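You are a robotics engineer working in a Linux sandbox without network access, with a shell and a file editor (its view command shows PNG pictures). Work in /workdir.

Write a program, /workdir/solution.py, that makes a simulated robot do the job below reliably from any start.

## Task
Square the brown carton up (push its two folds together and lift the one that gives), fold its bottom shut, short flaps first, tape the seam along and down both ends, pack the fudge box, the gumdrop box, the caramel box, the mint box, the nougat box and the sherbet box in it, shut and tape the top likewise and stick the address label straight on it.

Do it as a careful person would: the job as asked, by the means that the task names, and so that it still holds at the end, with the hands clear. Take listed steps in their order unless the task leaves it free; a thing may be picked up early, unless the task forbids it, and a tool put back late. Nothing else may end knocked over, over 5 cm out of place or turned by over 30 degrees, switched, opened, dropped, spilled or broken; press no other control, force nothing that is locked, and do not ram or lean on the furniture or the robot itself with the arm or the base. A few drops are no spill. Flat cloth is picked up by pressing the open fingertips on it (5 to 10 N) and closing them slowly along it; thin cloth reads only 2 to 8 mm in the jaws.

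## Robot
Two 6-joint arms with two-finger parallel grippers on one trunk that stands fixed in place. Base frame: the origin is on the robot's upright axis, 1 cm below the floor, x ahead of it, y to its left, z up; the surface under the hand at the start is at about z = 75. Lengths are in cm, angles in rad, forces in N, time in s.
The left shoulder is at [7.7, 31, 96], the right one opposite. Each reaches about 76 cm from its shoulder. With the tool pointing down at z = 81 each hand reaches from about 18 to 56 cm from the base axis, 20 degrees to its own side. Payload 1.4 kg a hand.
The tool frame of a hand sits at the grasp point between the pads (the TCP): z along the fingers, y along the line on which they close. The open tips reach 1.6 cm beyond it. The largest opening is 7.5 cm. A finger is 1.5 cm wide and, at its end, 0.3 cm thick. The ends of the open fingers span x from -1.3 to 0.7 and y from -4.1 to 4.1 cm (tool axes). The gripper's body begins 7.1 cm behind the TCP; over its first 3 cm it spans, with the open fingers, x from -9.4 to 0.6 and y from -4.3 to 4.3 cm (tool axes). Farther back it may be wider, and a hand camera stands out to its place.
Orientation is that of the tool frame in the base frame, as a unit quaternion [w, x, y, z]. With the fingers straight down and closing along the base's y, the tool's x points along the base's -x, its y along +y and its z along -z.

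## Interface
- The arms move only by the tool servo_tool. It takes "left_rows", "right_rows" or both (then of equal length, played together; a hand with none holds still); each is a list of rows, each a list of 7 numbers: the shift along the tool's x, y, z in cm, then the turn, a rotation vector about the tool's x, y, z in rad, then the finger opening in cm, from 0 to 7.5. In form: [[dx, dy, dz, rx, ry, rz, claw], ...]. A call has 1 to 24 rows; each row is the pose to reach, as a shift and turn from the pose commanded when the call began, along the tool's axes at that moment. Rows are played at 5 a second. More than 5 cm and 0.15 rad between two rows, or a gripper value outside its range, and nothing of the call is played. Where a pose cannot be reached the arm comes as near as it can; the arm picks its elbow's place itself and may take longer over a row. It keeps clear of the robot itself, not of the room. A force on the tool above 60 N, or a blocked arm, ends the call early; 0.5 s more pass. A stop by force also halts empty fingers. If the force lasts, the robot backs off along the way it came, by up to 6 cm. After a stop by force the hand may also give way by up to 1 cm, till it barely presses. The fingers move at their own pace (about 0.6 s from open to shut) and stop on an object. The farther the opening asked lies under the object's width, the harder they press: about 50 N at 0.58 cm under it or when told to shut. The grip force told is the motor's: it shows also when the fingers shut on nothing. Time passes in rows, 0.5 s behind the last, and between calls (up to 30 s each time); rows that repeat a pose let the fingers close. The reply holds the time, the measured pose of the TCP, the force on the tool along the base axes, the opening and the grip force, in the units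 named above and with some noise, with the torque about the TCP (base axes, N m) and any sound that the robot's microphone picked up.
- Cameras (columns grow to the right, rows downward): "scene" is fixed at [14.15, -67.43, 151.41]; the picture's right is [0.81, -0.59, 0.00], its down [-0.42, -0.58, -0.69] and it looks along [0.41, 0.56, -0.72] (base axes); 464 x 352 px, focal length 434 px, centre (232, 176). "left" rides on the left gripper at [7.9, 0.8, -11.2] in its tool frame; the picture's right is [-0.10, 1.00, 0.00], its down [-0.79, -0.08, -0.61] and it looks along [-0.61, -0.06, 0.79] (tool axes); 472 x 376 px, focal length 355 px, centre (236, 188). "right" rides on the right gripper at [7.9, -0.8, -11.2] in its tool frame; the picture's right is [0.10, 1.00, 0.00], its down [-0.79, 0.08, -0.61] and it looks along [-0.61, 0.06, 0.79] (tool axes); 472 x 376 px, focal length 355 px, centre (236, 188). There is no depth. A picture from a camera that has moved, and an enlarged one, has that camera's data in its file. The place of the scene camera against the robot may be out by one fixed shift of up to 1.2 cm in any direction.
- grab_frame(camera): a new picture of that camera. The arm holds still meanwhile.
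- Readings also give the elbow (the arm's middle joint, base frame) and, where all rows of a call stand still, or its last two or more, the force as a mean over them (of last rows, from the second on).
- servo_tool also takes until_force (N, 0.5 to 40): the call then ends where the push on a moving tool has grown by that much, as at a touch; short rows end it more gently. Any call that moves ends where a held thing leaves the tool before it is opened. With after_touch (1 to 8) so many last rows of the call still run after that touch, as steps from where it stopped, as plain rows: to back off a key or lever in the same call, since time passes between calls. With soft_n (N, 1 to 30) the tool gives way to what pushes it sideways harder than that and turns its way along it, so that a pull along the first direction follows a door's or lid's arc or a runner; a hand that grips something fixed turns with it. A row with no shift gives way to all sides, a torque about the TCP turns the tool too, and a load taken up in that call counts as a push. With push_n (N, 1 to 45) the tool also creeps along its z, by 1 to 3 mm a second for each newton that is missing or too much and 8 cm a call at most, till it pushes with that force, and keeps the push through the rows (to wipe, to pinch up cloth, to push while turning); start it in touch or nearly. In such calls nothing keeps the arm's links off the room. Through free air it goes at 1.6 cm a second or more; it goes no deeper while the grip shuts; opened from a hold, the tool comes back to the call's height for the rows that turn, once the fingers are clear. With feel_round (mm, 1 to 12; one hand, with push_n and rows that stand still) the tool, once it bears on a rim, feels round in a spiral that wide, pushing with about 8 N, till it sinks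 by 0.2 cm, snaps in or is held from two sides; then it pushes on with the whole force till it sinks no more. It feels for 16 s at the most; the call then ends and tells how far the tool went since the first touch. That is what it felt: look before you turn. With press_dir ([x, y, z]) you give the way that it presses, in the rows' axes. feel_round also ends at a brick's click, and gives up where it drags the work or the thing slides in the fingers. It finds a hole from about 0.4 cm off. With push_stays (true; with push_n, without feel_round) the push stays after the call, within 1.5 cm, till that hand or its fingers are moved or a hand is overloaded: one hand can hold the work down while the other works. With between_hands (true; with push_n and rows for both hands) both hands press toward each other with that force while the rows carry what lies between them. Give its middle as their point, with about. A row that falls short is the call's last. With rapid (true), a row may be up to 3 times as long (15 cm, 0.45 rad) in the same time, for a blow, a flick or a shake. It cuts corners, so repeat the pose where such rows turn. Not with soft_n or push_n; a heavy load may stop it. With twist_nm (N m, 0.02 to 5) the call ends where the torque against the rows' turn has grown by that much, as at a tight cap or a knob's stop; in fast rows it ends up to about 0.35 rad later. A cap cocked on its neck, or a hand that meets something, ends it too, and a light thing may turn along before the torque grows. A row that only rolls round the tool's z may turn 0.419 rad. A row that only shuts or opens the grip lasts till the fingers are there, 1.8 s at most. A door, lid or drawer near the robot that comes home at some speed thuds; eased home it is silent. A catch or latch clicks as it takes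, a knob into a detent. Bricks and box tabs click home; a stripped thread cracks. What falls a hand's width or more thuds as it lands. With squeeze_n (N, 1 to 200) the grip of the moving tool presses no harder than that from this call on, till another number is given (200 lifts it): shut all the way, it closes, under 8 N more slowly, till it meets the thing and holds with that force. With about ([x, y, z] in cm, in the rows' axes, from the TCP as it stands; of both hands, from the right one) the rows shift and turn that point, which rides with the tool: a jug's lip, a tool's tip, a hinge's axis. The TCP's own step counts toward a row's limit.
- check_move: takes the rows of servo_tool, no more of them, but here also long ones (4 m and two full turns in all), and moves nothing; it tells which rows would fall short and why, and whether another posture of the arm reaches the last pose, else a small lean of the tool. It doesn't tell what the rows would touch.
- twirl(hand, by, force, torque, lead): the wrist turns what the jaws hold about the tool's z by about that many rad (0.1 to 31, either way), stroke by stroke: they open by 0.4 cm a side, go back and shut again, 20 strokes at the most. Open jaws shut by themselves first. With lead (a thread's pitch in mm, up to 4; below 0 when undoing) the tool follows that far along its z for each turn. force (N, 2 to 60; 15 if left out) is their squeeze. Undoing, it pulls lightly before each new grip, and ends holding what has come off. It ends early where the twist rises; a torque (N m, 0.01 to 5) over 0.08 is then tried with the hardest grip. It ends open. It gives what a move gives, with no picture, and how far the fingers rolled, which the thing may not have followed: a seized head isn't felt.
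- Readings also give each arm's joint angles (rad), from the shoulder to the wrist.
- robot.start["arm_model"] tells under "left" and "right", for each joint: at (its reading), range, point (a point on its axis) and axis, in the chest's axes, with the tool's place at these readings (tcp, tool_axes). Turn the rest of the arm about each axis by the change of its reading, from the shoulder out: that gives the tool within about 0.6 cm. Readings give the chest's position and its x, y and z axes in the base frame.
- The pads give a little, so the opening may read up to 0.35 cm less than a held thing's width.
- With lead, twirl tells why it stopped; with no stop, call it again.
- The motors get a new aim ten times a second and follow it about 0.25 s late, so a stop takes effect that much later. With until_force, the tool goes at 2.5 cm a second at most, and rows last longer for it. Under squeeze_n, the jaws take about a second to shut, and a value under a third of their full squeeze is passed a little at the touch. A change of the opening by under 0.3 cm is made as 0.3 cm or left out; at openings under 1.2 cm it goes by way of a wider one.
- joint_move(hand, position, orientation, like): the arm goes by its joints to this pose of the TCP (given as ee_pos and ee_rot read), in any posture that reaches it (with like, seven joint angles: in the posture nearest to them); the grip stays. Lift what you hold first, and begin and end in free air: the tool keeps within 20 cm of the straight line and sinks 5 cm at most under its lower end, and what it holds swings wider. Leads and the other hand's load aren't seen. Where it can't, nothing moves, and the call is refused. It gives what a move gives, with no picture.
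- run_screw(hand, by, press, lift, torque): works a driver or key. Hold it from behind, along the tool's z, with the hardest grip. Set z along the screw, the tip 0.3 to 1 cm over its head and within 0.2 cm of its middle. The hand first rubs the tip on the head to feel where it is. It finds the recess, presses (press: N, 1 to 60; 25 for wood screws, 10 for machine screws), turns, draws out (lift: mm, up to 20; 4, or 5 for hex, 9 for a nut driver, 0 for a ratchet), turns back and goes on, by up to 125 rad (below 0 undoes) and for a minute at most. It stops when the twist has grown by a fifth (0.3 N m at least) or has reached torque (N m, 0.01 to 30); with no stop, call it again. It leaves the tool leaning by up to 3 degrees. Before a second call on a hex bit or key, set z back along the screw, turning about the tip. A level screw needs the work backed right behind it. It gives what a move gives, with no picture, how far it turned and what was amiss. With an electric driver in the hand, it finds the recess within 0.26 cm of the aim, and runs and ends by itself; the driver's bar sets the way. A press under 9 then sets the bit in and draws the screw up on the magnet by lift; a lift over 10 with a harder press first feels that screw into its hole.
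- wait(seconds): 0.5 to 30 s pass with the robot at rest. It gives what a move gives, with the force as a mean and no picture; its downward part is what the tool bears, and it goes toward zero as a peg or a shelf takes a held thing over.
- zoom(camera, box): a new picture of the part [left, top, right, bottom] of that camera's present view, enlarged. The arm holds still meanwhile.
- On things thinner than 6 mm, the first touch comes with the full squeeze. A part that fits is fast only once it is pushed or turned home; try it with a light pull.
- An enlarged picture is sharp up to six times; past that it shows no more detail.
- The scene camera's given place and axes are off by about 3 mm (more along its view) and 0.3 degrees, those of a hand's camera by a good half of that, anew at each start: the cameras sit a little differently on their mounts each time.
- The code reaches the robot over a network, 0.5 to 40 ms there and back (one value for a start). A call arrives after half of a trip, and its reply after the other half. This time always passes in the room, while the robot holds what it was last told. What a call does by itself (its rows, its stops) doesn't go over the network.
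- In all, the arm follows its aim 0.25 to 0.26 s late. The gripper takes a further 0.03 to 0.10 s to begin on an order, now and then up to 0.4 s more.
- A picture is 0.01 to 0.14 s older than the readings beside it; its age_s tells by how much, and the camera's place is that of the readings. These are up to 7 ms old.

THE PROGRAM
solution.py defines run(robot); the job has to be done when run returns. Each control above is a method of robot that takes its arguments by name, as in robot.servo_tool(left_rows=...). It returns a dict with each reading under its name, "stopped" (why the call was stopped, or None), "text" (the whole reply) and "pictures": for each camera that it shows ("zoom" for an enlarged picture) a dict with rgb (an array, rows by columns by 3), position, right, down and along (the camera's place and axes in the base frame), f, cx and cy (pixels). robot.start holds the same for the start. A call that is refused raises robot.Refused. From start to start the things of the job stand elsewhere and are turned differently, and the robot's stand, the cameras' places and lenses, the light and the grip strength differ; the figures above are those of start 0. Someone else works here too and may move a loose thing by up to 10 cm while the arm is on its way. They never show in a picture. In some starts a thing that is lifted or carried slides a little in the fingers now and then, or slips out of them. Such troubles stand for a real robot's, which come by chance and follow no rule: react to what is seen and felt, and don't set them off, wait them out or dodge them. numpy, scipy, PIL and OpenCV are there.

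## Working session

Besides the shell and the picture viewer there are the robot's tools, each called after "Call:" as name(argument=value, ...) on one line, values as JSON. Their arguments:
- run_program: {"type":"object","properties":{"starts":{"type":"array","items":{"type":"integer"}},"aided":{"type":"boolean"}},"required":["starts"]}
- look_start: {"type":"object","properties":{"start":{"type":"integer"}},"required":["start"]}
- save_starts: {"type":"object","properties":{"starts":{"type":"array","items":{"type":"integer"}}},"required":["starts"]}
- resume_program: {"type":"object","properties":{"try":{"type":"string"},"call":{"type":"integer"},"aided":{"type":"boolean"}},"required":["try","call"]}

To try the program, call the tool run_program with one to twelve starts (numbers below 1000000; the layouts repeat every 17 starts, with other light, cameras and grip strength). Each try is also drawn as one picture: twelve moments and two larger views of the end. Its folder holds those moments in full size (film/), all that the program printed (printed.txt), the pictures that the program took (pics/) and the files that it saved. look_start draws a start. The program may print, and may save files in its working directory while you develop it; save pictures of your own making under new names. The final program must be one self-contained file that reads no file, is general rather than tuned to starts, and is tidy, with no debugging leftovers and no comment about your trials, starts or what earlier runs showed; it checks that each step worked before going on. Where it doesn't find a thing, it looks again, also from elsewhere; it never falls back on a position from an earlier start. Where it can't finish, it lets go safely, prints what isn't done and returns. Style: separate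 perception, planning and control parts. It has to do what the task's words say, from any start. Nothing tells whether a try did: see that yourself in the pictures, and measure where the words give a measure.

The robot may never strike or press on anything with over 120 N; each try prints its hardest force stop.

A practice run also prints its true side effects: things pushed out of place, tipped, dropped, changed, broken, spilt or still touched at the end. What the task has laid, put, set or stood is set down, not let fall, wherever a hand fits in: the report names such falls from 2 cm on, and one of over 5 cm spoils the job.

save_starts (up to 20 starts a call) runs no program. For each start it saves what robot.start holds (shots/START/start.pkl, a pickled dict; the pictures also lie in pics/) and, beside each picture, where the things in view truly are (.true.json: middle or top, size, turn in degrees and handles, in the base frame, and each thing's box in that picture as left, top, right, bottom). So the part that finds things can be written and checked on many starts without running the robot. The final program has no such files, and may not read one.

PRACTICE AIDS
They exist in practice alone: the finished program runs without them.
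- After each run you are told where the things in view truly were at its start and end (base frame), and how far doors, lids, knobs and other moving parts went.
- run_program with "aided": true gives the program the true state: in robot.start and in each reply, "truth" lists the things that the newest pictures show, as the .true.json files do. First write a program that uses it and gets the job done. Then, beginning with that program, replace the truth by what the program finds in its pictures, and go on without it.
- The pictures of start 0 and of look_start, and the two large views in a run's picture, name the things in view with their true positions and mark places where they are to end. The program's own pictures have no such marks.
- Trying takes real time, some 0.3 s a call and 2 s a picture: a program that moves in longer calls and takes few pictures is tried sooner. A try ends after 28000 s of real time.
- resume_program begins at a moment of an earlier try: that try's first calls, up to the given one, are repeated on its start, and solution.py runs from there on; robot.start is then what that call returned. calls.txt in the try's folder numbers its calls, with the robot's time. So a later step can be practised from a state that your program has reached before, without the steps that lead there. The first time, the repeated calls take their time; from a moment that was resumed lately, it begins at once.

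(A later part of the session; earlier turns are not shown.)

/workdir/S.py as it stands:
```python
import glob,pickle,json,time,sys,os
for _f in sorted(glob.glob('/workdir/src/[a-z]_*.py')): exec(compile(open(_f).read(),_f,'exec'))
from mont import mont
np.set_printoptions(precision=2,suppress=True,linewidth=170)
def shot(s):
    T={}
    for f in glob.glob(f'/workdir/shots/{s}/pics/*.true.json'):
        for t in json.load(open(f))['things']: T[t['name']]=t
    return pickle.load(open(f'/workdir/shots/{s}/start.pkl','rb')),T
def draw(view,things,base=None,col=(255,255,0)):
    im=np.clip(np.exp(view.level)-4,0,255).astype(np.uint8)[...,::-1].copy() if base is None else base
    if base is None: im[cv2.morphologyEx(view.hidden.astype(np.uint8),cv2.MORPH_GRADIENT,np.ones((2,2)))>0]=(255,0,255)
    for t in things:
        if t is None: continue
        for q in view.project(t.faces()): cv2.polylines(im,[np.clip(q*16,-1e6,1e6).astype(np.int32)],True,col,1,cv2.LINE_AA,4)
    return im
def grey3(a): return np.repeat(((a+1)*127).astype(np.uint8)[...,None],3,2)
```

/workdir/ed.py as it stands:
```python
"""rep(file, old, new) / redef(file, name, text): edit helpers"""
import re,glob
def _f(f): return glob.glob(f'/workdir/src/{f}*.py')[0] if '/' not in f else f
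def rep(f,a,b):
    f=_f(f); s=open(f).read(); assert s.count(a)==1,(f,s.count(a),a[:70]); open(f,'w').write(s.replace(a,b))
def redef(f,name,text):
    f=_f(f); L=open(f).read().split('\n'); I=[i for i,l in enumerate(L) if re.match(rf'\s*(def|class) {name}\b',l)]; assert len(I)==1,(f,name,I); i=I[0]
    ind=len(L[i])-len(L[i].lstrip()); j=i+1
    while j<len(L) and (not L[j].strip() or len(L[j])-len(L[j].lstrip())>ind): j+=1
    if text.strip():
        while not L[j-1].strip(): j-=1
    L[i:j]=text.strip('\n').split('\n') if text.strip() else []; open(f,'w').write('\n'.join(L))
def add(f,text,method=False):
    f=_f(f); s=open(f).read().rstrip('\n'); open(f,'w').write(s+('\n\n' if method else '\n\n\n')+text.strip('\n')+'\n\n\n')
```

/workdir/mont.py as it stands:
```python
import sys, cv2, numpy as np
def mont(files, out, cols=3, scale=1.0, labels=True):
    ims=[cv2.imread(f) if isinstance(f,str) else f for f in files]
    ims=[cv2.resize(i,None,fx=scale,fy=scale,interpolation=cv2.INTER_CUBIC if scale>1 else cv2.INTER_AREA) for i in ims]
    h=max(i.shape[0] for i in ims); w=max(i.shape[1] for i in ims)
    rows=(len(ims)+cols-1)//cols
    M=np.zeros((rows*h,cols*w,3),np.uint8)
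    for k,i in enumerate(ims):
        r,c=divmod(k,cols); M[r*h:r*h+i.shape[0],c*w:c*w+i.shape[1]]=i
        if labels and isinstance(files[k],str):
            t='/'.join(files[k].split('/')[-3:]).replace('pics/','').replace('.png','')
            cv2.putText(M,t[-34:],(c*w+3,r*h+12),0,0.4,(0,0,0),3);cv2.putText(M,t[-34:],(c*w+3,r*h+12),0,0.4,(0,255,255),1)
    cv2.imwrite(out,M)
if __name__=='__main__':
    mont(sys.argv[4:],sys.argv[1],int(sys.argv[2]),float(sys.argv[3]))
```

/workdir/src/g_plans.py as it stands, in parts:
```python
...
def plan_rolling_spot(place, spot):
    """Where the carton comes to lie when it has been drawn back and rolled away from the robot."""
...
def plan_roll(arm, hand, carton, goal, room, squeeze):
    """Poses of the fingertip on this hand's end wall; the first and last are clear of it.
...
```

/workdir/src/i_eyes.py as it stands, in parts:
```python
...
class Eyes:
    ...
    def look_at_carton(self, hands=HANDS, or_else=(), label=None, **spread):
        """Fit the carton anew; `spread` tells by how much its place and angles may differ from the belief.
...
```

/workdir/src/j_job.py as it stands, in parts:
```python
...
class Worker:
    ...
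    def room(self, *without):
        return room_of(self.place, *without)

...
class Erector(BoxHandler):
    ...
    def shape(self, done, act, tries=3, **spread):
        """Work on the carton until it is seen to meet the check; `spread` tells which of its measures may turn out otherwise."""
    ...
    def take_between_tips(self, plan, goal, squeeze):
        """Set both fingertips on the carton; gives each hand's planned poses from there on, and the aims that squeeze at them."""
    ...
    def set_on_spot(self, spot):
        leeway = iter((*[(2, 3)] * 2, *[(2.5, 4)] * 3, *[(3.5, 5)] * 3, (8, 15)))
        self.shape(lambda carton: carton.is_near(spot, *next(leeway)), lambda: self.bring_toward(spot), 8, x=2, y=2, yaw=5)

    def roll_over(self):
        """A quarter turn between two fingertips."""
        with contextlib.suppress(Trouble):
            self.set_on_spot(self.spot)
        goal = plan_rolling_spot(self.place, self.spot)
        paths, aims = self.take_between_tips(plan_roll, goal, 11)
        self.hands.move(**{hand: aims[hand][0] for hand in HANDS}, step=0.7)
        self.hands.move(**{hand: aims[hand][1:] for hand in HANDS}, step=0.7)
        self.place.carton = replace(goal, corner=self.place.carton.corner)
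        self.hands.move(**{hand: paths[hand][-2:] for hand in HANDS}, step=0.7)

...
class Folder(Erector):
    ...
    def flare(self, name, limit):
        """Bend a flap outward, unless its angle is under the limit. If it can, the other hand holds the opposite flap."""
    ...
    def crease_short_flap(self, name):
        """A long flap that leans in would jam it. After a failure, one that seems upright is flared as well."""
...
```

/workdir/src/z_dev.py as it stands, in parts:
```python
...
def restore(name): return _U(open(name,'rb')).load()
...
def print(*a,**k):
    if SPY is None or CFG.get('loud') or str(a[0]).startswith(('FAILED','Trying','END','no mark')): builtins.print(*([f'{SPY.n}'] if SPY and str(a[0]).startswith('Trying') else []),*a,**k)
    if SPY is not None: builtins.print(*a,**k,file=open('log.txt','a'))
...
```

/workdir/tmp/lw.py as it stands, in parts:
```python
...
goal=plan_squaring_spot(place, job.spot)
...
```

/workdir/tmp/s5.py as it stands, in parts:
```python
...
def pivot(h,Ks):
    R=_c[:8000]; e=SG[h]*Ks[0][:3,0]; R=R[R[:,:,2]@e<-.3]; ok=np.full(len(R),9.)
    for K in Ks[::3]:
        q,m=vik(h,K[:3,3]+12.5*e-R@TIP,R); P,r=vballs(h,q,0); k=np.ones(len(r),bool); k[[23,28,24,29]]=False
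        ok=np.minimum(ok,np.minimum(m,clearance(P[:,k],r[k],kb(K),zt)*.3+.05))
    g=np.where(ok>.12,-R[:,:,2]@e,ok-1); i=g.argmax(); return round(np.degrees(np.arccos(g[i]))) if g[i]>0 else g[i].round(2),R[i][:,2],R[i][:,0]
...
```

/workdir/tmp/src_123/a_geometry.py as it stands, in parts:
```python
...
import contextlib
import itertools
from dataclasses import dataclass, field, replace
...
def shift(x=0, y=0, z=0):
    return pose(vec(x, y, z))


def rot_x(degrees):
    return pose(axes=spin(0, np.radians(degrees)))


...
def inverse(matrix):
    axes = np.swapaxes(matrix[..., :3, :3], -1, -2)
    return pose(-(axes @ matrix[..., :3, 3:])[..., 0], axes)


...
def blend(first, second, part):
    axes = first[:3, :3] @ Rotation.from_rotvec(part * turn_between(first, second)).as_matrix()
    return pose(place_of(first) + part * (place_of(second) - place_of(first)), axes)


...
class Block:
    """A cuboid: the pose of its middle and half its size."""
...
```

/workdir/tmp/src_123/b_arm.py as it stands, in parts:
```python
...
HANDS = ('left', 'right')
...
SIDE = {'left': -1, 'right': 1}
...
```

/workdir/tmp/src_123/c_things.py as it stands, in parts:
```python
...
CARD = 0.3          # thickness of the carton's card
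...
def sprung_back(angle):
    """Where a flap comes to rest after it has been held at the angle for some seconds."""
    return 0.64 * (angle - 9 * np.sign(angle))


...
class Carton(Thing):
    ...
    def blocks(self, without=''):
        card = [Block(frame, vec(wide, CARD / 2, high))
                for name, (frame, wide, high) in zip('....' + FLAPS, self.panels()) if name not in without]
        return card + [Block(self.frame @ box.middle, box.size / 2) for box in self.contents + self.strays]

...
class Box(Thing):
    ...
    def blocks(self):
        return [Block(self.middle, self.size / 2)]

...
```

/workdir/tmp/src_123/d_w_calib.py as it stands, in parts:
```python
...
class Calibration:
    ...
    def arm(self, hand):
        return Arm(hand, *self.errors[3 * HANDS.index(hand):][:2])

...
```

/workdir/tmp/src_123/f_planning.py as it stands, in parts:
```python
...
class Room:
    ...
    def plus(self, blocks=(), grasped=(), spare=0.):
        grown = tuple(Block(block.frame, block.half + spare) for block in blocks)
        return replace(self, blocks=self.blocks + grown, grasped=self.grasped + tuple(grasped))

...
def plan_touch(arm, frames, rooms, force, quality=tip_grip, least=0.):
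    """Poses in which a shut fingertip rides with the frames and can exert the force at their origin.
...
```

```bash
cd /workdir && awk '/^class Folder/,/^class Packer/' src/j_job.py
```

```text
class Folder(Erector):
    """Folds the flaps of the standing carton's upper end."""
    CREASE = 50         # a fresh crease is too stiff for a push; pinched and bent this far, it gives
    CREASED = 15        # it then stays bent by more than this
    FOLDED = 45         # and by more than this once it has been pressed shut
    OVERBEND = 152      # from this far in, a flap springs back to about shut

    def plan_crease(self, hand, name, carton, room, angle=CREASE):
        """Take the flap where it is, bring the carton into the given state, bend the flap and ease it back.

        A hand that bends the far flap swings down close by the near one, so that gets a wide berth.
        """
        states, room = folding(carton, name, angle), room.plus(carton.blocks()[4:5] if name == 'F' else (), spare=1.3)
        return plan_pinch(self.hands.arm[hand], name, [(np.eye(4), self.place.carton), *states, states[-2]], room)

    def crease(self, hand, name, carton=None, angle=CREASE):
        """The hand presses the carton down, the more so if it bends the flap outward and would tip it."""
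        hands, carton = self.hands, carton or self.place.carton
        *tools, back, clear = self.take_flap(hand, self.plan_crease(hand, name, carton, self.room_for(hand, self.place.carton), angle))
        self.place.carton = replace(carton, **{name: sprung_back(angle)})
        forces = vec(0, np.array([0, 15, 22, 22, 22]) / carton.rim * (angle < 0), -8 if angle < 0 else -3) @ carton.hinge(name)[:3, :3].T
        hands.move(**{hand: [hands.pressing(hand, tool, force) for tool, force in zip(tools, forces)]}, step=1, turn=0.07)
        hands.wait(3)
        hands.move(**{hand: back}, step=1)
        hands.unpinch(hand, clear)

    def flare(self, name, limit):
        """Bend a flap outward, unless its angle is under the limit. If it can, the other hand holds the opposite flap."""
        hand, opposite, angle = 'right' if name == 'N' else 'left', FLAPS[FLAPS.index(name) - 2], 1.5 * limit - 24

        def attempt():
            with contextlib.suppress(NoWay):
                return self.crease_held(hand, name, opposite, angle)
            return self.crease(hand, name, angle=angle)

        self.shape(lambda carton: getattr(carton, name) < limit, attempt, **{name: 6})

    def spread_flaps(self):
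        """The left one makes room for the hand's camera."""
        for name, limit in (('N', 3), ('F', 3), ('L', -7)):
            self.flare(name, limit)

    def crease_short_flap(self, name):
        """A long flap that leans in would jam it. After a failure, one that seems upright is flared as well."""
        limits = iter((2, -4, -4))

        def attempt():
            limit = next(limits)
            self.flare('N', limit)
            self.flare('F', limit)
            self.crease('right', name)

        self.shape(lambda carton: getattr(carton, name) > self.CREASED, attempt, **{name: 15})

    def crease_held(self, hand, name, held, angle):
        """The same while the other hand holds another flap, so that the carton can neither slide nor tip."""
        hands, other, carton = self.hands, OTHER[hand], self.place.carton
        room = self.room(carton)
        room = replace(room, balls=hands.arm[hand].swept(self.plan_crease(hand, name, carton, room, angle), PINCH_GAP))
        tools = plan_pinch(hands.arm[other], held, [(np.eye(4), carton)], room)
        self.take_flap(other, tools)
        hands.move(**{other: hands.pressing(other, tools[1], -7 * UP)}, step=1)
        self.crease(hand, name, angle=angle)
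        hands.move(**{other: tools[1]}, step=1)
        hands.unpinch(other, tools[2])

    def pull_square(self):
        """By two flaps, draw the open carton to its spot, and its walls past square so that they stay square."""
        hands, carton = self.hands, self.place.carton
        square = replace(carton.moved_to(self.spot.frame), corner=90)
        states = [(np.eye(4), state) for state in (carton, square, replace(square, corner=102 if carton.corner < 90 else 84), square)]
        paths = {'right': plan_pinch(hands.arm['right'], 'R', states, self.room(carton))}
        room = replace(self.room(carton), balls=hands.arm['right'].swept(paths['right'], PINCH_GAP))
        paths['left'] = plan_pinch(hands.arm['left'], 'F', states, room)
        paths = {hand: self.take_flap(hand, paths[hand]) for hand in HANDS}
        self.place.carton = square
        hands.move(**{hand: paths[hand][:2] for hand in HANDS}, step=0.7, turn=0.05)
        hands.wait(4)
        hands.move(**{hand: paths[hand][2] for hand in HANDS}, step=0.7, turn=0.05)
        for hand in ('right', 'left'):
            hands.unpinch(hand, paths[hand][3])

    def plan_push(self, hand, name, states, rooms, across):
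        """The poses of a push on a short flap, and the aims that give it the force needed."""
        tools = plan_flap_push(self.hands.arm[hand], hand, name, states, rooms, across)
        return tools, np.array([self.hands.pressing(hand, tool, force * state.flap_frame(name)[:3, 1])
                                for tool, force, state in zip(tools, (0, 1, 3, 3, 3, 3, 3.5), states)])

    def push_short_flaps(self, left, right, across=0., last_room=None):
        """Both at once, so that the carton stays put; gives the aims of each hand, which stays at the last."""
        hands, carton = self.hands, self.place.carton
        angles = np.minimum(np.linspace(min(carton.L, carton.R, 70) + 18, left, 6)[:, None], (left, right))
        states, room = [carton] + [replace(carton, L=now[0], R=now[1]) for now in angles], self.room(carton)
        tools, left_aims = self.plan_push('left', 'L', states, [room] * len(states), 0)
        rooms = [replace(room, balls=hands.arm['left'].swept(tool)) for tool in tools]
        if last_room:
            rooms[-1] = replace(last_room, balls=tuple(map(np.concatenate, zip(rooms[-1].balls, last_room.balls))))
        aims = {'left': left_aims, 'right': self.plan_push('right', 'R', states, rooms, across)[1]}
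        hands.grip(left=0, right=0)
        self.give_way('left', aims['right'][:1])
        for hand in ('right', 'left'):
            hands.travel(hand, aims[hand][0], self.room())
        hands.move(**{hand: aims[hand][1:] for hand in HANDS}, step=1, turn=0.1)
        hands.wait(6)
        return aims

    def shut_short_flaps(self):
        """Unless the walls are square, the flaps' corners wedge against the long flaps."""
        with contextlib.suppress(Trouble):
            self.shape(lambda carton: abs(carton.corner - 90) < 2 and carton.is_near(self.spot, 3, 8), self.pull_square, 2, corner=3)
        hands, carton = self.hands, self.place.carton
        aims = self.push_short_flaps(self.OVERBEND, self.OVERBEND)
        left, right = (90 if hands.fingertip(hand)[2] < carton.table + carton.rim - 2 else sprung_back(85) for hand in HANDS)
        hands.move(**{hand: aims[hand][-2::-1] for hand in HANDS}, step=1.5)
        self.place.carton = replace(carton, L=left, R=right)

    def fold_short_bottom_flaps(self):
        for name in 'RL':
            self.crease_short_flap(name)
        self.shape(lambda carton: min(carton.L, carton.R) > 80, self.shut_short_flaps, 4, L=12, R=12)

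    def shut_and_hold_short_flaps(self):
        """The boxes keep the right flap from being pushed far in, so the right hand stays on it."""
        hands, shut = self.hands, replace(self.place.carton, L=90, R=94)
        if hands.holding_down['right']:
            self.lift_off('right', 11)
            self.place.carton = replace(self.place.carton, R=sprung_back(shut.R))
        arm, room = hands.arm['left'], self.room(self.place.carton)
        to_come = [*plan_pinch(arm, 'F', folding(shut, 'F', self.CREASE), room),
                   *plan_flap_press(arm, 'left', replace(shut, F=sprung_back(self.CREASE)), 'F', room)]
        room = replace(room, balls=arm.swept(to_come, PINCH_GAP)).plus(shut.sweep('F'), spare=0.8)
        aims = self.push_short_flaps(self.OVERBEND, shut.R, -3.8, room)
        hands.move(left=aims['left'][-2::-1], step=1.5)
        self.place.carton = shut
        if hands.fingertip('right')[2] > shut.table + shut.top + 2:
            raise Trouble('the right flap does not go down')
        hands.holding_down['right'] = True

    def fold_short_top_flaps(self):
        self.set_on_spot(self.top_spot)
        for name in 'RL':
            self.crease_short_flap(name)
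        self.shape(lambda carton: carton.L > 75 and self.hands.holding_down['right'], self.shut_and_hold_short_flaps, L=12, R=12)

    def press_flap(self, hand, name):
        """The fingertip grips, so it can press nearly plumb and hardly pushes the carton away."""
        hands, carton = self.hands, self.place.carton
        hover, *tools, clear = plan_flap_press(hands.arm[hand], hand, carton, name, self.room_for(hand, carton))
        self.give_way(OTHER[hand], tools)
        hands.grip(**{hand: 0})
        hands.travel(hand, hover, self.room())
        forces = vec(0, [0, 0.5, 2.5, 2.5, 1.5, 0.5], [0, 0, -5, -7, -8, -10]) @ carton.hinge(name)[:3, :3].T
        hands.move(**{hand: [hands.pressing(hand, tool, force) for tool, force in zip(tools, forces)]}, step=0.8)
        hands.wait(6)
        hands.move(**{hand: [*tools[:-4:-1], clear]}, step=1.2)
        self.place.carton = replace(carton, **{name: sprung_back(90)})

    def crease_long_flap(self, name, spot):
        """As far as the hand can go; the pinch also draws the carton to the spot. Out of its reach, the carton is slid there."""
        for angle in range(78, self.CREASE - 1, -4):
            with contextlib.suppress(NoWay):
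                return self.crease('left', name, self.place.carton.moved_to(spot.frame), angle)
        self.set_on_spot(spot)
        raise NoWay('the flap was out of reach')

    def fold_long_flap(self, name, spot, *presses):
        """If a press fails and shoves the carton away, it begins again with the crease and goes on with the next kind of press."""
        presses = itertools.cycle(presses)

        def attempt():
            self.shape(lambda carton: getattr(carton, name) > self.CREASED and carton.is_near(spot, 5, 14),
                       lambda: self.crease_long_flap(name, spot), **{name: 12})
            next(presses)()

        self.shape(lambda carton: getattr(carton, name) > self.FOLDED, attempt, 4, **{'F': 6, name: 12})

    def press_far_flap(self):
        self.press_flap('left', 'F')

    def press_far_flap_propped(self):
        """On a slippery table the empty carton gives way to the press, unless the right hand props it."""
        hands, carton = self.hands, self.place.carton
        room = self.room(carton)
        to_come = hands.arm['left'].swept(plan_flap_press(hands.arm['left'], 'left', carton, 'F', room))
        clear, prop = plan_prop(hands.arm['right'], carton, replace(room, balls=to_come))
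        self.give_way('left', [clear, prop])
        hands.grip(right=0)
        hands.travel('right', clear, self.room())
        hands.move(right=prop, step=0.7)
        hands.holding_down['right'] = True
        self.press_far_flap()
        hands.move(right=clear, step=0.7)
        hands.holding_down['right'] = False

    def press_near_flap(self):
        """The far flap has kept it from being creased far, so it takes a harder push. The left hand holds the carton against that."""
        hands, shut = self.hands, replace(self.place.carton, F=90)
        room = self.room(self.place.carton)
        to_come = hands.arm['right'].swept(plan_flap_press(hands.arm['right'], 'right', shut, 'N', room))
        hold = plan_far_hold(hands.arm['left'], shut, replace(room, balls=to_come))
        self.give_way('right', from_above(hold, 7))
        self.hold_down('left', hold, 15, 0, 7)
        self.place.carton = shut
        self.press_flap('right', 'N')
        self.lift_off('left', 8)
        self.place.carton = replace(self.place.carton, F=sprung_back(90))

    def fold_long_bottom_flaps(self):
        self.fold_long_flap('F', self.spot, self.press_far_flap, self.press_far_flap_propped)
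        self.fold_long_flap('N', self.spot, self.press_near_flap)

    def fold_long_top_flaps(self):
        self.fold_long_flap('F', self.place.carton, self.press_far_flap)
        self.lift_off('right', 11)
        self.fold_long_flap('N', self.top_spot, self.press_near_flap)


class Packer(Erector):
```

```bash
cd /workdir && awk '/^class Worker/,/^class BoxHandler/' src/j_job.py; awk '/^class Job/,0' src/j_job.py; ./show shape; ./show look_at_carton
```

```text
class Worker:
    """What all steps share: the workplace, the hands and eyes, and ways to try a thing again."""

    def __init__(self, robot):
        self.place = Workplace()
        self.hands = Hands(robot)
        self.eyes = Eyes(self.hands, self.place)
        self.spot = self.packing_spot = self.top_spot = None
        self.tried, self.slips = collections.Counter(), collections.Counter()

    def room(self, *without):
        return room_of(self.place, *without)

    def room_for(self, hand, *without):
        """The room with the other arm in it, if that has to stay where it is."""
        other = OTHER[hand]
        return replace(self.room(*without), balls=self.hands.balls(other) if self.hands.busy(other) else ())

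    def give_way(self, hand, tools):
        """Take an idle hand out of the way of the other one's poses."""
        hands = self.hands
        if not hands.busy(hand) and Room(0, balls=hands.balls(hand)).apart(*hands.arm[OTHER[hand]].swept(tools)).min() < 6:
            hands.travel(hand, ASIDE[hand], self.room())

    def until(self, done, act, look=lambda: None, tries=3):
        """Act and look until the check is met; after trouble, let go and begin again from what is then seen."""
        trouble = None
        for _ in range(tries):
            if done():
                return
            try:
                act()
            except Trouble as caught:
                trouble = caught
                print(f'Trying again: {trouble}')
                self.let_go()
            look()
        if not done():
            raise trouble or Trouble('it did not work in several tries')

    def persist(self, act):
        """The same for an action that checks itself; gives its result."""
        results = []
        self.until(lambda: results, lambda: results.append(act()))
        return results[0]

    def let_go(self, which=HANDS):
        """Stop pushing, open the fingers and draw the hands back. A hand that still carries something keeps it."""
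        hands = self.hands
        for hand in which:
            if hands.load[hand] is None:
                with contextlib.suppress(Trouble):
                    hands.move(**{hand: hands.tool(hand)})
                    if hands.opening(hand) > 0.1 or hands.pinching[hand]:
                        hands.grip(**{hand: min(OPEN, hands.opening(hand) + 3)})
                    hands.draw_back(hand, 6, UP - 2 * hands.tool(hand)[:3, 2])
                hands.pinching[hand] = hands.holding_down[hand] = False

    def hold_down(self, hand, tool, force, gap, height):
        """Come down from the height, and keep pressing at this pose."""
        hands = self.hands
        hands.grip(**{hand: gap})
        hands.travel(hand, shift(z=height) @ tool, self.room())
        hands.move(**{hand: shift(z=height - 0.5) @ tool})
        tool = pose(place_of(tool - hands.tool(hand)) * [1, 1, 0]) @ tool
        hands.holding_down[hand] = True
        hands.move(**{hand: [hands.pressing(hand, shift(z=part * height) @ tool, -share * force * UP)
                             for part, share in ((0.5, 0), (0, 0.4), (0, 1))]}, step=1)

    def lift_off(self, hand, height):
        """Stop holding something down."""
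        hands, tool = self.hands, self.hands.tool(hand)
        if hands.holding_down[hand]:
            hands.move(**{hand: tool}, step=2)
            hands.draw_back(hand, height, UP - 0.4 * tool[:3, 2])
            hands.holding_down[hand] = False

    def hover_alone(self, hand, tool, gap):
        """Bring one hand to this pose and opening, with the other one out of the way."""
        hands = self.hands
        hands.travel(OTHER[hand], REST[OTHER[hand]], self.room())
        hands.grip(**{hand: gap})
        hands.travel(hand, tool, self.room())

    def nudge(self, hand, goal, tools):
        """Push a thing to its goal, as planned; gives that goal."""
        self.hover_alone(hand, tools[0], 0)
        self.hands.lower(hand, tools[1], [2.5, 0])
        self.hands.move(**{hand: tools[2:]}, step=0.8)
        return goal

    def survey(self):
        self.eyes.survey()
        self.spot, self.top_spot = (plan_closing_spot(self.hands.arm, self.place, upright) for upright in (False, True))
        self.packing_spot = plan_packing_spot(self.hands.arm, self.place)

    def clear_hands(self):
        for hand in HANDS:
            self.hands.travel(hand, REST[hand], self.room())


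class BoxHandler(Worker):
class Job(Folder, Packer, Taper, Labeller):

    def steps(self):
        return [('look over the table', self.survey),
                ('lay the tape gun ready', self.ready_gun),
                ('make room for the carton', self.gather_boxes),
                ('square the carton up', self.square_up),
                ('stand it bottom up', self.stand_bottom_up),
                ('fold the short bottom flaps', self.fold_short_bottom_flaps),
                ('fold the long bottom flaps', self.fold_long_bottom_flaps),
                ('tape the bottom', self.tape),
                ('lay the carton on its side', self.lay_on_side),
                ('stand it on its bottom', self.stand_on_bottom),
                ('spread the top flaps', self.spread_flaps),
                *((f'pack the {name} box', lambda name=name: self.pack(name)) for name in BOXES),
                ('fold the short top flaps', self.fold_short_top_flaps),
                ('fold the long top flaps', self.fold_long_top_flaps),
                ('tape the top', self.tape),
                ('stick the label on', self.label),
                ('put the tape gun back', self.return_gun),
                ('take the hands clear', self.clear_hands)]


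def run(robot):
    job = Job(robot)
    steps = job.steps()
    for index, (_, step) in enumerate(steps):
        try:
            step()
        except Exception as trouble:
            job.let_go()
            print(f'Stopped, as {trouble}. Not done: ' + '; '.join(what for what, _ in steps[index:]))
            return
    print('The carton is packed, taped and labelled.')
# j_job.py
    def shape(self, done, act, tries=3, **spread):
        """Work on the carton until it is seen to meet the check; `spread` tells which of its measures may turn out otherwise."""
        def attempt():
            try:
                act()
            except NoWay:
                self.let_go()
                self.make_room()
                raise

        seen = [self.place.carton]
        self.until(lambda: done(self.place.carton), attempt,
                   lambda: seen.append(self.eyes.look_at_carton(or_else=seen[-1:], **spread)), tries)
# i_eyes.py
    def look_at_carton(self, hands=HANDS, or_else=(), label=None, **spread):
        """Fit the carton anew; `spread` tells by how much its place and angles may differ from the belief.

        If the belief does not fit, the states `or_else` are tried as well. A `label` on the carton is disregarded.
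        """
        belief, views = self.place.carton, []
        middle = belief.faces().reshape(-1, 3).mean(0)
        for wider in (1, 2, 4):
            for hand in hands:
                views += self.glance(hand, middle, np.add((34, 50), 2 * wider), views)
            shown = views[-4:] + [self.close_up(middle, 44 + 6 * wider)]
            for view in shown if label else ():
                view.hide(label.point(*grid([-4, 0, 4], [-2, 2], label.height)), np.full(6, 3 + wider))
            sightings = [sight_carton(view) for view in shown]
            for expected in (belief, *or_else):
                carton = fit_carton(expected, carton_spread(expected, spread, wider), sightings)
                if carton:
                    self.place.carton = carton
                    return carton
        raise Trouble('the carton is not as it should be')
```

```bash
cd /workdir && cp -r src tmp/src_126 && export PYTHONPATH=$PYTHONPATH:.:tmp OMP_NUM_THREADS=1 OPENBLAS_NUM_THREADS=1 && python - <<'EOF'
from ed import *
redef('j_','fold_short_top_flaps','''    def keep_short_flaps_shut(self):
        self.shape(lambda carton: carton.L > 75 and self.hands.holding_down['right'], self.shut_and_hold_short_flaps, L=12, R=12)

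    def fold_short_top_flaps(self):
        self.set_on_spot(self.top_spot)
        for name in 'RL':
            self.crease_short_flap(name)
        self.keep_short_flaps_shut()

    def regain_right_flap(self):
        """If trouble has made the hand let go of it before the far flap was over it, it has sprung up and would jam that one."""
        carton = self.place.carton
        if carton.other_end_shut and carton.F < self.CREASED and not self.hands.holding_down['right']:
            self.place.carton = replace(carton, R=sprung_back(94))
            self.eyes.look_at_carton(or_else=[carton], R=15, F=6)
            self.flare('F', 2)
            self.keep_short_flaps_shut()
''')
rep('j_','''        for angle in range(78, self.CREASE - 1, -4):
''','''        self.regain_right_flap()
        for angle in range(78, self.CREASE - 1, -4):
''')
EOF
./build; cat dev.json; echo '{"until":8,"split":["roll_over"]}' > dev.json; ./show tip_grip; ./show tip_glide; ./show plan_touch; ./show look_at_rolled_carton; ./show plan_rolling_spot
```

```text
{}
# b_arm.py
def tip_grip(attitude, way):
    """Above 0 if a fingertip that presses this way touches with its rubber end."""
    edge, side, end = np.moveaxis(unit(way) @ attitude[..., :3, :3], -1, 0)
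    return np.where(end > 0, 1 - np.hypot(edge / np.where(edge > 0, 0.64, 0.45), side / 0.9), -1)
# b_arm.py
def tip_glide(attitude, way):
    """Above 0 if it touches with its smooth outside, or its smooth edge on the camera's side."""
    edge, side, end = np.moveaxis(unit(way) @ attitude[..., :3, :3], -1, 0)
    return np.minimum(np.maximum(edge - 0.78, np.abs(side) - 0.92), end - 0.22)
# f_planning.py
def plan_touch(arm, frames, rooms, force, quality=tip_grip, least=0.):
    """Poses in which a shut fingertip rides with the frames and can exert the force at their origin.

    The force is given in the frames' axes; the touch has at least the given quality.
    """
    worth = quality(ATTITUDES, force)
    paths = np.array(frames) @ fingertip_at(np.zeros(3), ATTITUDES[worth > least])[:, None]
    comfort = rate_paths(arm, paths, rooms, 0, 4)
    alive = np.isfinite(comfort)
    aims = arm.straining(paths[alive], (frames[0][:3, :3] @ force, FINGERTIP))
    strain = joint_margin(aims).min(1) + 0.05
    if isinstance(rooms, Room) and rooms.balls:
        strain = np.minimum(strain, 0.1 * rooms.apart(*arm.balls(aims[:, 0], 0)).min(1) - 0.1)
    comfort[alive] = np.where(strain > 0, np.minimum(comfort[alive], strain), -np.inf)
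    return paths[best_of(comfort + (np.minimum(worth, 0.1) + 0.1 * worth)[worth > least], 'put a fingertip there')]
# i_eyes.py
    def look_at_rolled_carton(self, standing):
        """Its outline is much the same on its side as bottom up, so the tape has to tell which it is."""
        carton = self.look_at_carton(or_else=[standing], x=3, y=3, yaw=6)
        top = carton.point(0, 0, standing.top)
        views = [*(view for hand in HANDS for view in self.glance(hand, top, (25, 45))), self.close_up(top, 36)]
        if carton.lying == stands_bottom_up(carton, views):
            self.place.carton = carton.rolled()
            self.look_at_carton()
# g_plans.py
def plan_rolling_spot(place, spot):
    """Where the carton comes to lie when it has been drawn back and rolled away from the robot."""
    x, y, yaw = grid(np.arange(38, 56), np.arange(-10, 11, 2), np.arange(-85, -29, 5))
    goals = replace(spot, x=x, y=y, yaw=yaw, lying=True, other_end_shut=True)
    ground = goals.patch((-12.5, 12.5), (-26, 9.5))
    space = np.min([distance_to([place.label, place.board], ground).min(1), PEDESTAL.distance(ground + 9 * UP).min(1),
                    place.inside_edges(goals.patch((-11, 11), (-9.5, -9))).min(1)], 0)
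    merit = np.minimum(space, 2.5) - 0.03 * np.abs(yaw - spot.yaw + 18) - 0.1 * np.hypot(x - spot.x - 2, y - spot.y - 7)
    return goals.moved_to(goals.frame[merit.argmax()])
```

Call:
resume_program(try="126_start229", call=845, aided=true)

```text
start 229: the program ran to its end; ended at 1629 s after 210 calls; force stops 0; side effects: none; picture: runs/127_start229/film.png
truly, at the start (base frame, cm): fudge box middle [23.4, 3.3, 76.7], turned 134.0 degrees; brown carton inside top [33.3, -17.4, 83.7], turned -105.0 degrees; gumdrop box middle [29.7, 22.9, 76.4], turned -74.0 degrees; caramel box middle [46.5, 6.9, 76.6], turned 166.0 degrees; mint box middle [59.2, -0.8, 76.0], turned 99.0 degrees; nougat box middle [60.5, -10.2, 76.4], turned -6.0 degrees; sherbet box middle [32.9, 12.5, 76.5], turned 89.0 degrees; address label middle [58.2, -50.6, 82.4], turned -132.0 degrees; brown carton left wall middle [38.5, -15.1, 75.7], turned to 2.0 degrees (shut 90.0, open 0.0); brown carton front bottom flap middle [28.5, -16.1, 75.0], turned to 0.0 degrees (shut 90.0, open 0.0); brown carton left bottom flap middle [29.8, -12.8, 75.7], turned to 0.0 degrees (shut 90.0, open 0.0); brown carton back wall middle [33.1, -34.9, 76.0], turned to 178.0 degrees (shut 90.0, open 0.0); brown carton back bottom flap middle [24.1, -32.5, 76.0], turned to 0.0 degrees (shut 90.0, open 0.0); brown carton left top flap middle [47.2, -17.5, 75.7], turned to 0.0 degrees (shut 90.0, open 0.0); brown carton front top flap middle [46.6, -21.0, 75.0], turned to 0.0 degrees (shut 90.0, open 0.0); brown carton back top flap middle [42.2, -37.4, 76.0], turned to 0.0 degrees (shut 90.0, open 0.0)
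truly, at the end (base frame, cm): brown carton middle [45.3, -0.8, 88.5], turned -60.0 degrees; fudge box middle [50.2, 33.5, 76.7], turned -86.0 degrees; brown carton inside top [52.9, 3.5, 92.9], turned -60.0 degrees; gumdrop box middle [36.4, 35.2, 76.4], turned -81.0 degrees; caramel box middle [60.0, 24.8, 76.6], turned -96.0 degrees; mint box middle [63.3, 33.8, 76.0], turned 93.0 degrees; nougat box middle [64.1, 14.4, 76.4], turned 75.0 degrees; sherbet box middle [49.7, 24.6, 76.5], turned 83.0 degrees; address label middle [58.2, -50.6, 82.4], turned -132.0 degrees; brown carton left bottom flap middle [48.9, 10.0, 92.6], turned to 97.7 degrees (shut 90.0, open 0.0); brown carton left wall middle [47.0, 13.8, 88.5], turned to 87.7 degrees (shut 90.0, open 0.0); brown carton front bottom flap middle [49.1, 1.3, 93.5], turned to 90.2 degrees (shut 90.0, open 0.0); brown carton back bottom flap middle [57.0, 5.1, 93.5], turned to 90.2 degrees (shut 90.0, open 0.0); brown carton left top flap middle [47.0, 13.8, 79.5], turned to 0.0 degrees (shut 90.0, open 0.0); brown carton back wall middle [60.7, 7.3, 88.5], turned to 92.3 degrees (shut 90.0, open 0.0); brown carton right bottom flap middle [57.1, -3.5, 92.7], turned to 95.7 degrees (shut 90.0, open 0.0)
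truly, parts that move: brown carton left wall turns from 90 (shut) to 0 (open) degrees: 2 at the start, 2 to 135 on the way, 87.7 at the end; brown carton front bottom flap turns from 90 (shut) to 0 (open) degrees: 0 at the start, -2.5 to 90.5 on the way, 90.2 at the end; brown carton left bottom flap turns from 90 (shut) to 0 (open) degrees: 0 at the start, -0.1 to 163.7 on the way, 97.7 at the end; brown carton back wall turns from 90 (shut) to 0 (open) degrees: 178 at the start, 45 to 178 on the way, 92.3 at the end; brown carton back bottom flap turns from 90 (shut) to 0 (open) degrees: 0 at the start, -22.5 to 90.5 on the way, 90.2 at the end; brown carton left top flap turns from 90 (shut) to 0 (open) degrees: 0 at the start, 0 to 0 on the way, 0 at the end; brown carton front top flap turns from 90 (shut) to 0 (open) degrees: 0 at the start, 0 to 6.3 on the way, 0.5 at the end; brown carton back top flap turns from 90 (shut) to 0 (open) degrees: 0 at the start, -1.5 to 2.3 on the way, -0.1 at the end
FAILED lay the carton on its side 1054 Trouble('it did not work in several tries') until:2478 < lay_on_side:3029 < run:3733
```

```bash
cd /workdir && grep -v "let_go\|draw_back\|sync" runs/127_start229/log.txt | head -45 | cut -c1-200; ls runs/127_start229 | head -30
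```

```text
   849 . take_between_tips:11 | l tip -13.0 -4.1 13.8 lag 0.1 0.1 0.2 F -2 -1 0 g0.0/36 | r tip 12.7 -4.0 14.0 lag 0.2 0.0 0.0 F 5 1 0 g0.0/36
   850 . roll_over:6/0 | l tip -12.5 -4.1 14.9 lag 3.7 0.1 5.3 F -11 -0 -1 g0.0/37 | r tip 12.3 -4.0 14.0 lag -3.7 -0.1 0.9 F 11 1 -0 g0.0/36
   851    = T(42.1,-6.4,-41) t0 c88 fb90 lb98 rb96
         14.9 14.0 z13.7 inK [-12.3   4.   -1.1] [12.5  4.2 -0.3]
   852 . roll_over:7/0 | l tip -12.4 -1.3 16.5 lag 3.4 0.6 5.5 F -10 -1 -2 g0.0/37 | r tip 12.2 -1.4 16.2 lag -3.7 0.0 0.8 F 6 -2 1 g0.0/36
   853    = T(43.9,-4.4,-42) t7 c88 fb90 lb98 rb96
         16.5 16.2 z14.7 inK [-12.2   4.1  -1.3] [12.4  4.3 -1.1]
   854 . roll_over:7/1 | l tip -17.4 -5.1 16.3 lag 3.3 -0.3 5.2 F -9 3 -0 g0.0/37 | r tip 6.1 -13.2 16.2 lag -3.5 -0.1 0.8 F 11 -2 -0 g0.0/36
   855    = T(36.3,-6.9,-59) t0 c88 fb90 lb98 rb96
         16.3 16.2 z13.7 inK [-12.3   4.6  -2.6] [12.5  5.6 -2.5]
   856 . roll_over:7/2 | l tip -15.8 -0.0 18.9 lag 2.5 0.5 3.4 F -11 0 -2 g0.0/37 | r tip 7.6 -7.9 19.5 lag -3.6 -0.2 0.6 F 7 -4 1 g0.0/36
   857    = T(40.2,-4.6,-59) t11 c88 fb90 lb98 rb96
         18.9 19.5 z15.1 inK [-12.3   4.6  -3. ] [12.4  5.2 -3.5]
   858 . roll_over:7/3 | l tip -14.3 5.0 18.9 lag 1.8 0.3 1.9 F -9 1 -0 g0.0/37 | r tip 9.1 -3.1 19.3 lag -3.9 0.1 0.8 F 5 -4 0 g0.0/37
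   859    = T(44.7,-2.0,-60) t10 c88 fb90 lb98 rb96
         18.9 19.3 z15.0 inK [-12.4   4.6  -3.1] [12.3  5.2 -3.4]
   860 . roll_over:7/4 | l tip -12.7 9.8 17.9 lag 1.3 -0.1 1.4 F -10 -1 0 g0.0/37 | r tip 10.7 2.0 18.5 lag -4.4 0.1 0.6 F 6 -5 -1 g0.0/36
   861    = T(49.4,0.7,-60) t4 c88 fb90 lb98 rb96
         17.9 18.5 z14.2 inK [-12.4   4.6  -3.4] [12.2  4.9 -4. ]
   862 . roll_over:7/5 | l tip -11.3 13.9 16.0 lag 1.4 -0.3 1.0 F -10 -2 0 g0.0/36 | r tip 12.0 6.0 16.0 lag -4.9 0.5 0.6 F 6 -5 1 g0.0/36
   863    = T(52.6,2.5,-60) t0 c88 fb90 lb98 rb96
         16.0 16.0 z13.7 inK [-12.3   3.8  -2.3] [12.2  3.9 -2.3]
   864 . roll_over:7/6 | l tip -10.0 17.4 12.6 lag 1.4 -0.4 1.0 F -11 -2 1 g0.0/37 | r tip 13.3 9.8 12.4 lag -5.6 0.4 0.6 F 5 -7 1 g0.0/37
   865    = T(53.2,2.8,-60) t0 c88 fb90 lb98 rb96
         12.6 12.4 z13.7 inK [-12.3   0.8   1.1] [12.3  0.6  1.3]
   866 . roll_over:9/0 | l tip -13.0 4.3 12.0 lag 0.1 0.3 0.2 F 1 -1 1 g0.0/36 | r tip 12.9 4.6 12.3 lag -0.0 -0.0 -0.1 F 2 1 -1 g0.0/36
   867    = T(53.2,2.8,-60) t0 c88 lb98 rb96
         12.0 12.3 z13.7 inK [-12.7   0.8   1.7] [13.2  0.4  1.4]
   868 . roll_over:9/1 | l tip -15.5 4.2 11.7 lag 0.1 0.4 0.5 F 1 2 -1 g0.0/37 | r tip 15.2 4.7 12.1 lag 0.1 -0.0 0.1 F -3 -4 1 g0.0/37
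   869    = T(53.2,2.8,-60) t0 c88 lb98 rb96
         11.7 12.1 z13.7 inK [-15.2   0.9   2. ] [15.5  0.4  1.6]
  876 see(53.7,3.5,-59) c91  | T(53.2,2.8,-60) t0 c88 lb98
   tape [nan nan nan 60. 58. 59. 59. 56. 55. 58. 52. 58. nan nan nan]
  886 see(53.3,3.1,-59) c88 N90 R90 F90 L90 | T(53.2,2.8,-60) t0 c88 bb90 fb90 lb98 rb96
   890 . take_between_tips:11 | l tip -0.1 8.8 14.8 lag 0.1 -0.0 0.3 F 0 5 -2 g0.0/32 | r tip -0.1 -9.1 14.8 lag 0.1 0.3 0.3 F 0 -3 0 g0.0/36
   892 . shift_standing:6 | l tip -0.6 -6.5 14.6 lag 0.4 -3.4 0.1 F -1 6 -3 g0.0/33 | r tip 5.4 -22.9 15.3 lag 0.2 1.1 1.2 F -0 -5 -2 g0.0/36
   893 . shift_standing:9 | l tip -0.2 8.6 14.6 lag -0.7 -3.1 0.1 F -1 5 -2 g0.0/33 | r tip -0.1 -8.8 15.2 lag 0.6 1.0 1.3 F 2 -4 -2 g0.0/35
   894 . shift_standing:10 | l tip 0.2 12.0 15.1 lag 0.0 -0.0 0.1 F -2 -2 3 g0.0/33 | r tip -0.2 -11.9 15.2 lag 0.1 0.0 -0.1 F 1 2 -0 g0.0/36
  901 see(42.6,-6.9,-39) c88 N90 R90 F90 L90 | T(42.4,-7.0,-39) t0 c88 bb90 fb90 lb98 rb96
   905 . take_between_tips:11 | l tip -13.0 -4.1 13.8 lag 0.1 0.1 0.2 F -3 0 -0 g0.0/38 | r tip 12.8 -4.0 13.9 lag 0.1 0.0 0.1 F 5 1 0 g0.0/38
   906 . roll_over:6/0 | l tip -12.5 -4.1 14.6 lag 3.6 0.0 5.4 F -12 0 -1 g0.0/38 | r tip 12.2 -4.1 13.7 lag -4.3 -0.1 1.3 F 14 1 0 g0.0/37
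   907    = T(42.3,-6.7,-39) t0 c88 fb90 lb98 rb96
         14.6 13.7 z13.7 inK [-12.2   3.9  -0.8] [12.5  4.1 -0. ]
   908 . roll_over:7/0 | l tip -12.4 -1.5 16.8 lag 3.4 0.7 5.3 F -8 -2 -0 g0.0/38 | r tip 12.3 -1.4 16.2 lag -4.5 0.0 0.9 F 7 -1 -1 g0.0/37
   909    = T(43.9,-4.8,-38) t7 c88 fb90 lb98 rb96
calls.txt
dbg0851.png
dbg0853.png
dbg0855.png
dbg0857.png
dbg0859.png
dbg0861.png
dbg0863.png
dbg0865.png
dbg0867.png
dbg0869.png
dbg0907.png
dbg0909.png
dbg0911.png
dbg0913.png
dbg0915.png
dbg0917.png
dbg0919.png
dbg0921.png
dbg0923.png
dbg0925.png
dbg0963.png
dbg0965.png
dbg0967.png
dbg0969.png
dbg0971.png
dbg0973.png
dbg0975.png
dbg0977.png
dbg0979.png
```

```bash
cd /workdir && export PYTHONPATH=$PYTHONPATH:.:tmp OMP_NUM_THREADS=1 OPENBLAS_NUM_THREADS=1 && grep -n "self.tried" src/*.py | head; grep -n "^import\|^from" src/a_geometry.py; python - <<'EOF'
from ed import *
redef('g_','plan_roll','''def plan_roll(arm, hand, carton, goal, room, squeeze, slip=0.):
    """Poses of the fingertip on this hand's end wall; the first and last are clear of it.

    The carton is tilted onto its far edge, drawn back, and laid over that edge at the goal. The left
    fingertip grips and turns with it until it is past its balance; the right one is a smooth pivot.
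    They begin lower by as much as they may slip up the walls.
    """
    first, last = carton.frame @ shift(y=carton.width / 2 + CARD), goal.frame @ shift(y=-carton.top / 2)
    most, quality = (60, tip_grip) if hand == 'left' else (0, tip_glide)
    frames, rooms = [], []
    for tilt, part, out in [(0, 0, 3), (0, 0, 0.6), (10, 0, 0.6), *((tilt, 1, 0.6) for tilt in (10, 28, 44, 60, 75, 90)), (90, 1, 3)]:
        lift = np.interp(tilt, (10, 28, 44, 60, 90), (0, 0.7, 0.1, 0.1, -0.6))
        motion = blend(first, last, part) @ shift(z=lift) @ rot_x(-tilt) @ inverse(first)
        touch = shift(SIDE[hand] * (carton.end + out), -4, 14 if tilt else 14 - slip)
        frames.append(motion @ carton.frame @ touch @ rot_x(max(0, tilt - most)))
        rooms.append(room.plus(Block(motion @ block.frame, block.half) for block in carton.blocks()))
    return plan_touch(arm, frames, rooms, -SIDE[hand] * squeeze * X, quality)
''')
rep('j_','''        """A quarter turn between two fingertips."""
''','''        """A quarter turn between two fingertips. If it fails, the card is slippery, and they squeeze harder the next time."""
''')
rep('j_','''        goal = plan_rolling_spot(self.place, self.spot)
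        paths, aims = self.take_between_tips(plan_roll, goal, 11)
''','''        goal = plan_rolling_spot(self.place, self.spot)
        squeeze, slip = ((11, 0), (14, 2), (16, 3), (11, 3))[self.tried['roll'] % 4]
        self.tried['roll'] += 1
        paths, aims = self.take_between_tips(functools.partial(plan_roll, slip=slip), goal, squeeze)
''')
EOF
grep -n functools src/a_geometry.py || sed -i 's/^import itertools/import functools\nimport itertools/' src/a_geometry.py; ./build; head -20 src/a_geometry.py
```

```text
src/j_job.py:13:        self.tried, self.slips = collections.Counter(), collections.Counter()
src/j_job.py:170:        self.tried[name, 'tip'] += 1
src/j_job.py:209:        return self.place.boxes[name].on_edge and self.tried[name, 'tip'] < 3
src/j_job.py:231:        for way in sorted(ease, key=lambda way: {'drag': 0.35, 'tow': 0.15}.get(way, 0.07) * self.tried[name, way] - ease[way]):
src/j_job.py:232:            self.tried[name, way] += 1
src/j_job.py:235:            self.tried[name, way] -= 1
src/j_job.py:864:            if place_of(hands.tool('left') - put)[2] > 2 + self.tried[name, 'put']:
src/j_job.py:865:                self.tried[name, 'put'] += 1
6:import collections
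7:import contextlib
8:import itertools
9:from dataclasses import dataclass, field, replace
11:import cv2
12:import numpy as np
13:from scipy.spatial.distance import cdist
14:from scipy.spatial.transform import Rotation
"""Erect a carton, tape its bottom, pack six boxes, tape its top and label it.

Parts: geometry, models (arms and things), perception, planning, control, and the job's steps.
Lengths are in cm and forces in N. Joint angles are in rad, all other angles in degrees.
"""
import collections
import contextlib
import functools
import itertools
from dataclasses import dataclass, field, replace

import cv2
import numpy as np
from scipy.spatial.distance import cdist
from scipy.spatial.transform import Rotation

# =============================================================================================
# Geometry. Poses are 4x4 matrices; most helpers also take stacks of their arguments.
# =============================================================================================
```

```bash
cd /workdir && export PYTHONPATH=$PYTHONPATH:.:tmp OMP_NUM_THREADS=1 OPENBLAS_NUM_THREADS=1 && cat > tmp/v1.py <<'EOF'
from S import *
import glob,sys
for f in sorted(glob.glob('runs/12[236]_start*/mark7.pkl')):
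    J=restore(f)[0]; c=J.place.carton; goal=plan_rolling_spot(J.place,J.spot); out=[]
    for sq,slip in ((11,0),(14,2),(16,3),(11,3)):
        r=''
        for h in HANDS:
            try: plan_roll(J.hands.arm[h],h,c,goal,J.room(c),sq,slip); r+='+'
            except NoWay: r+='-'
        out.append(r)
    print(f[5:17],int(f.split('start')[1].split('/')[0])%17,out)
EOF
timeout 500 python tmp/v1.py
```

```text
122_start142 6 ['++', '++', '++', '++']
122_start171 1 ['++', '++', '++', '++']
122_start173 3 ['++', '++', '++', '++']
122_start188 1 ['++', '++', '++', '++']
122_start193 6 ['++', '++', '++', '++']
122_start194 7 ['++', '++', '++', '++']
122_start196 9 ['++', '++', '++', '++']
122_start197 10 ['++', '++', '++', '++']
122_start198 11 ['++', '++', '++', '++']
122_start199 12 ['++', '++', '++', '++']
122_start200 13 ['++', '++', '++', '++']
122_start201 14 ['++', '++', '++', '++']
123_start173 3 ['++', '++', '++', '++']
123_start188 1 ['++', '++', '++', '++']
123_start194 7 ['++', '++', '++', '++']
123_start198 11 ['++', '++', '++', '++']
123_start202 15 ['++', '++', '++', '++']
123_start203 16 ['++', '++', '++', '++']
123_start204 0 ['++', '++', '++', '++']
123_start205 1 ['++', '++', '++', '++']
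123_start208 4 ['++', '++', '++', '++']
123_start209 5 ['++', '++', '++', '++']
123_start212 8 ['++', '++', '++', '++']
126_start171 1 ['++', '++', '++', '++']
126_start206 2 ['++', '++', '++', '++']
126_start214 10 ['++', '++', '++', '++']
126_start215 11 ['++', '++', '++', '++']
126_start217 13 ['++', '++', '++', '++']
126_start222 1 ['++', '++', '++', '++']
126_start225 4 ['++', '++', '++', '++']
126_start226 5 ['++', '++', '++', '++']
126_start227 6 ['++', '++', '++', '++']
126_start228 7 ['++', '++', '++', '++']
126_start229 8 ['++', '++', '++', '++']
126_start232 11 ['++', '++', '++', '++']
```

Call:
resume_program(try="126_start229", call=845, aided=true)

```text
start 229: the program ran to its end; ended at 1479 s after 92 calls; force stops 0; side effects: none; picture: runs/128_start229/film.png
truly, at the start (base frame, cm): fudge box middle [23.4, 3.3, 76.7], turned 134.0 degrees; brown carton inside top [33.3, -17.4, 83.7], turned -105.0 degrees; gumdrop box middle [29.7, 22.9, 76.4], turned -74.0 degrees; caramel box middle [46.5, 6.9, 76.6], turned 166.0 degrees; mint box middle [59.2, -0.8, 76.0], turned 99.0 degrees; nougat box middle [60.5, -10.2, 76.4], turned -6.0 degrees; sherbet box middle [32.9, 12.5, 76.5], turned 89.0 degrees; address label middle [58.2, -50.6, 82.4], turned -132.0 degrees; brown carton left wall middle [38.5, -15.1, 75.7], turned to 2.0 degrees (shut 90.0, open 0.0); brown carton front bottom flap middle [28.5, -16.1, 75.0], turned to 0.0 degrees (shut 90.0, open 0.0); brown carton left bottom flap middle [29.8, -12.8, 75.7], turned to 0.0 degrees (shut 90.0, open 0.0); brown carton back wall middle [33.1, -34.9, 76.0], turned to 178.0 degrees (shut 90.0, open 0.0); brown carton back bottom flap middle [24.1, -32.5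, 76.0], turned to 0.0 degrees (shut 90.0, open 0.0); brown carton left top flap middle [47.2, -17.5, 75.7], turned to 0.0 degrees (shut 90.0, open 0.0); brown carton front top flap middle [46.6, -21.0, 75.0], turned to 0.0 degrees (shut 90.0, open 0.0); brown carton back top flap middle [42.2, -37.4, 76.0], turned to 0.0 degrees (shut 90.0, open 0.0)
truly, at the end (base frame, cm): brown carton middle [52.0, 2.6, 92.4], turned -61.0 degrees; fudge box middle [50.2, 33.5, 76.7], turned -86.0 degrees; gumdrop box middle [36.4, 35.2, 76.4], turned -81.0 degrees; caramel box middle [60.0, 24.8, 76.6], turned -96.0 degrees; mint box middle [63.3, 33.8, 76.0], turned 93.0 degrees; nougat box middle [64.1, 14.4, 76.4], turned 75.0 degrees; address label middle [58.2, -50.6, 82.4], turned -132.0 degrees; brown carton front top flap middle [43.8, -2.0, 92.3], turned to 0.7 degrees (shut 90.0, open 0.0); brown carton left wall middle [46.3, 13.0, 83.7], turned to 87.7 degrees (shut 90.0, open 0.0); brown carton left top flap middle [38.4, 8.6, 83.7], turned to 0.0 degrees (shut 90.0, open 0.0); brown carton left bottom flap middle [52.0, 11.3, 83.8], turned to 96.2 degrees (shut 90.0, open 0.0); brown carton front bottom flap middle [56.4, 5.0, 88.1], turned to 90.3 degrees (shut 90.0, open 0.0); brown carton back bottom flap middle [56.7, 4.5, 79.3], turned to 90.3 degrees (shut 90.0, open 0.0); brown carton right bottom flap middle [59.7, -2.5, 83.5], turned to 95.1 degrees (shut 90.0, open 0.0); brown carton back wall middle [52.3, 2.0, 75.0], turned to 92.3 degrees (shut 90.0, open 0.0); brown carton back top flap middle [44.1, -2.5, 75.0], turned to 0.1 degrees (shut 90.0, open 0.0)
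truly, parts that move: brown carton left wall turns from 90 (shut) to 0 (open) degrees: 2 at the start, 2 to 87.8 on the way, 87.7 at the end; brown carton front bottom flap turns from 90 (shut) to 0 (open) degrees: 0 at the start, 0 to 90.4 on the way, 90.3 at the end; brown carton left bottom flap turns from 90 (shut) to 0 (open) degrees: 0 at the start, 0 to 98 on the way, 96.2 at the end; brown carton back wall turns from 90 (shut) to 0 (open) degrees: 178 at the start, 92.3 to 178 on the way, 92.3 at the end; brown carton back bottom flap turns from 90 (shut) to 0 (open) degrees: 0 at the start, 0 to 90.4 on the way, 90.3 at the end; brown carton left top flap turns from 90 (shut) to 0 (open) degrees: 0 at the start, 0 to 0 on the way, 0 at the end; brown carton front top flap turns from 90 (shut) to 0 (open) degrees: 0 at the start, 0 to 1.3 on the way, 0.7 at the end; brown carton back top flap turns from 90 (shut) to 0 (open) degrees: 0 at the start, 0 to 0.1 on the way, 0.1 at the end
```

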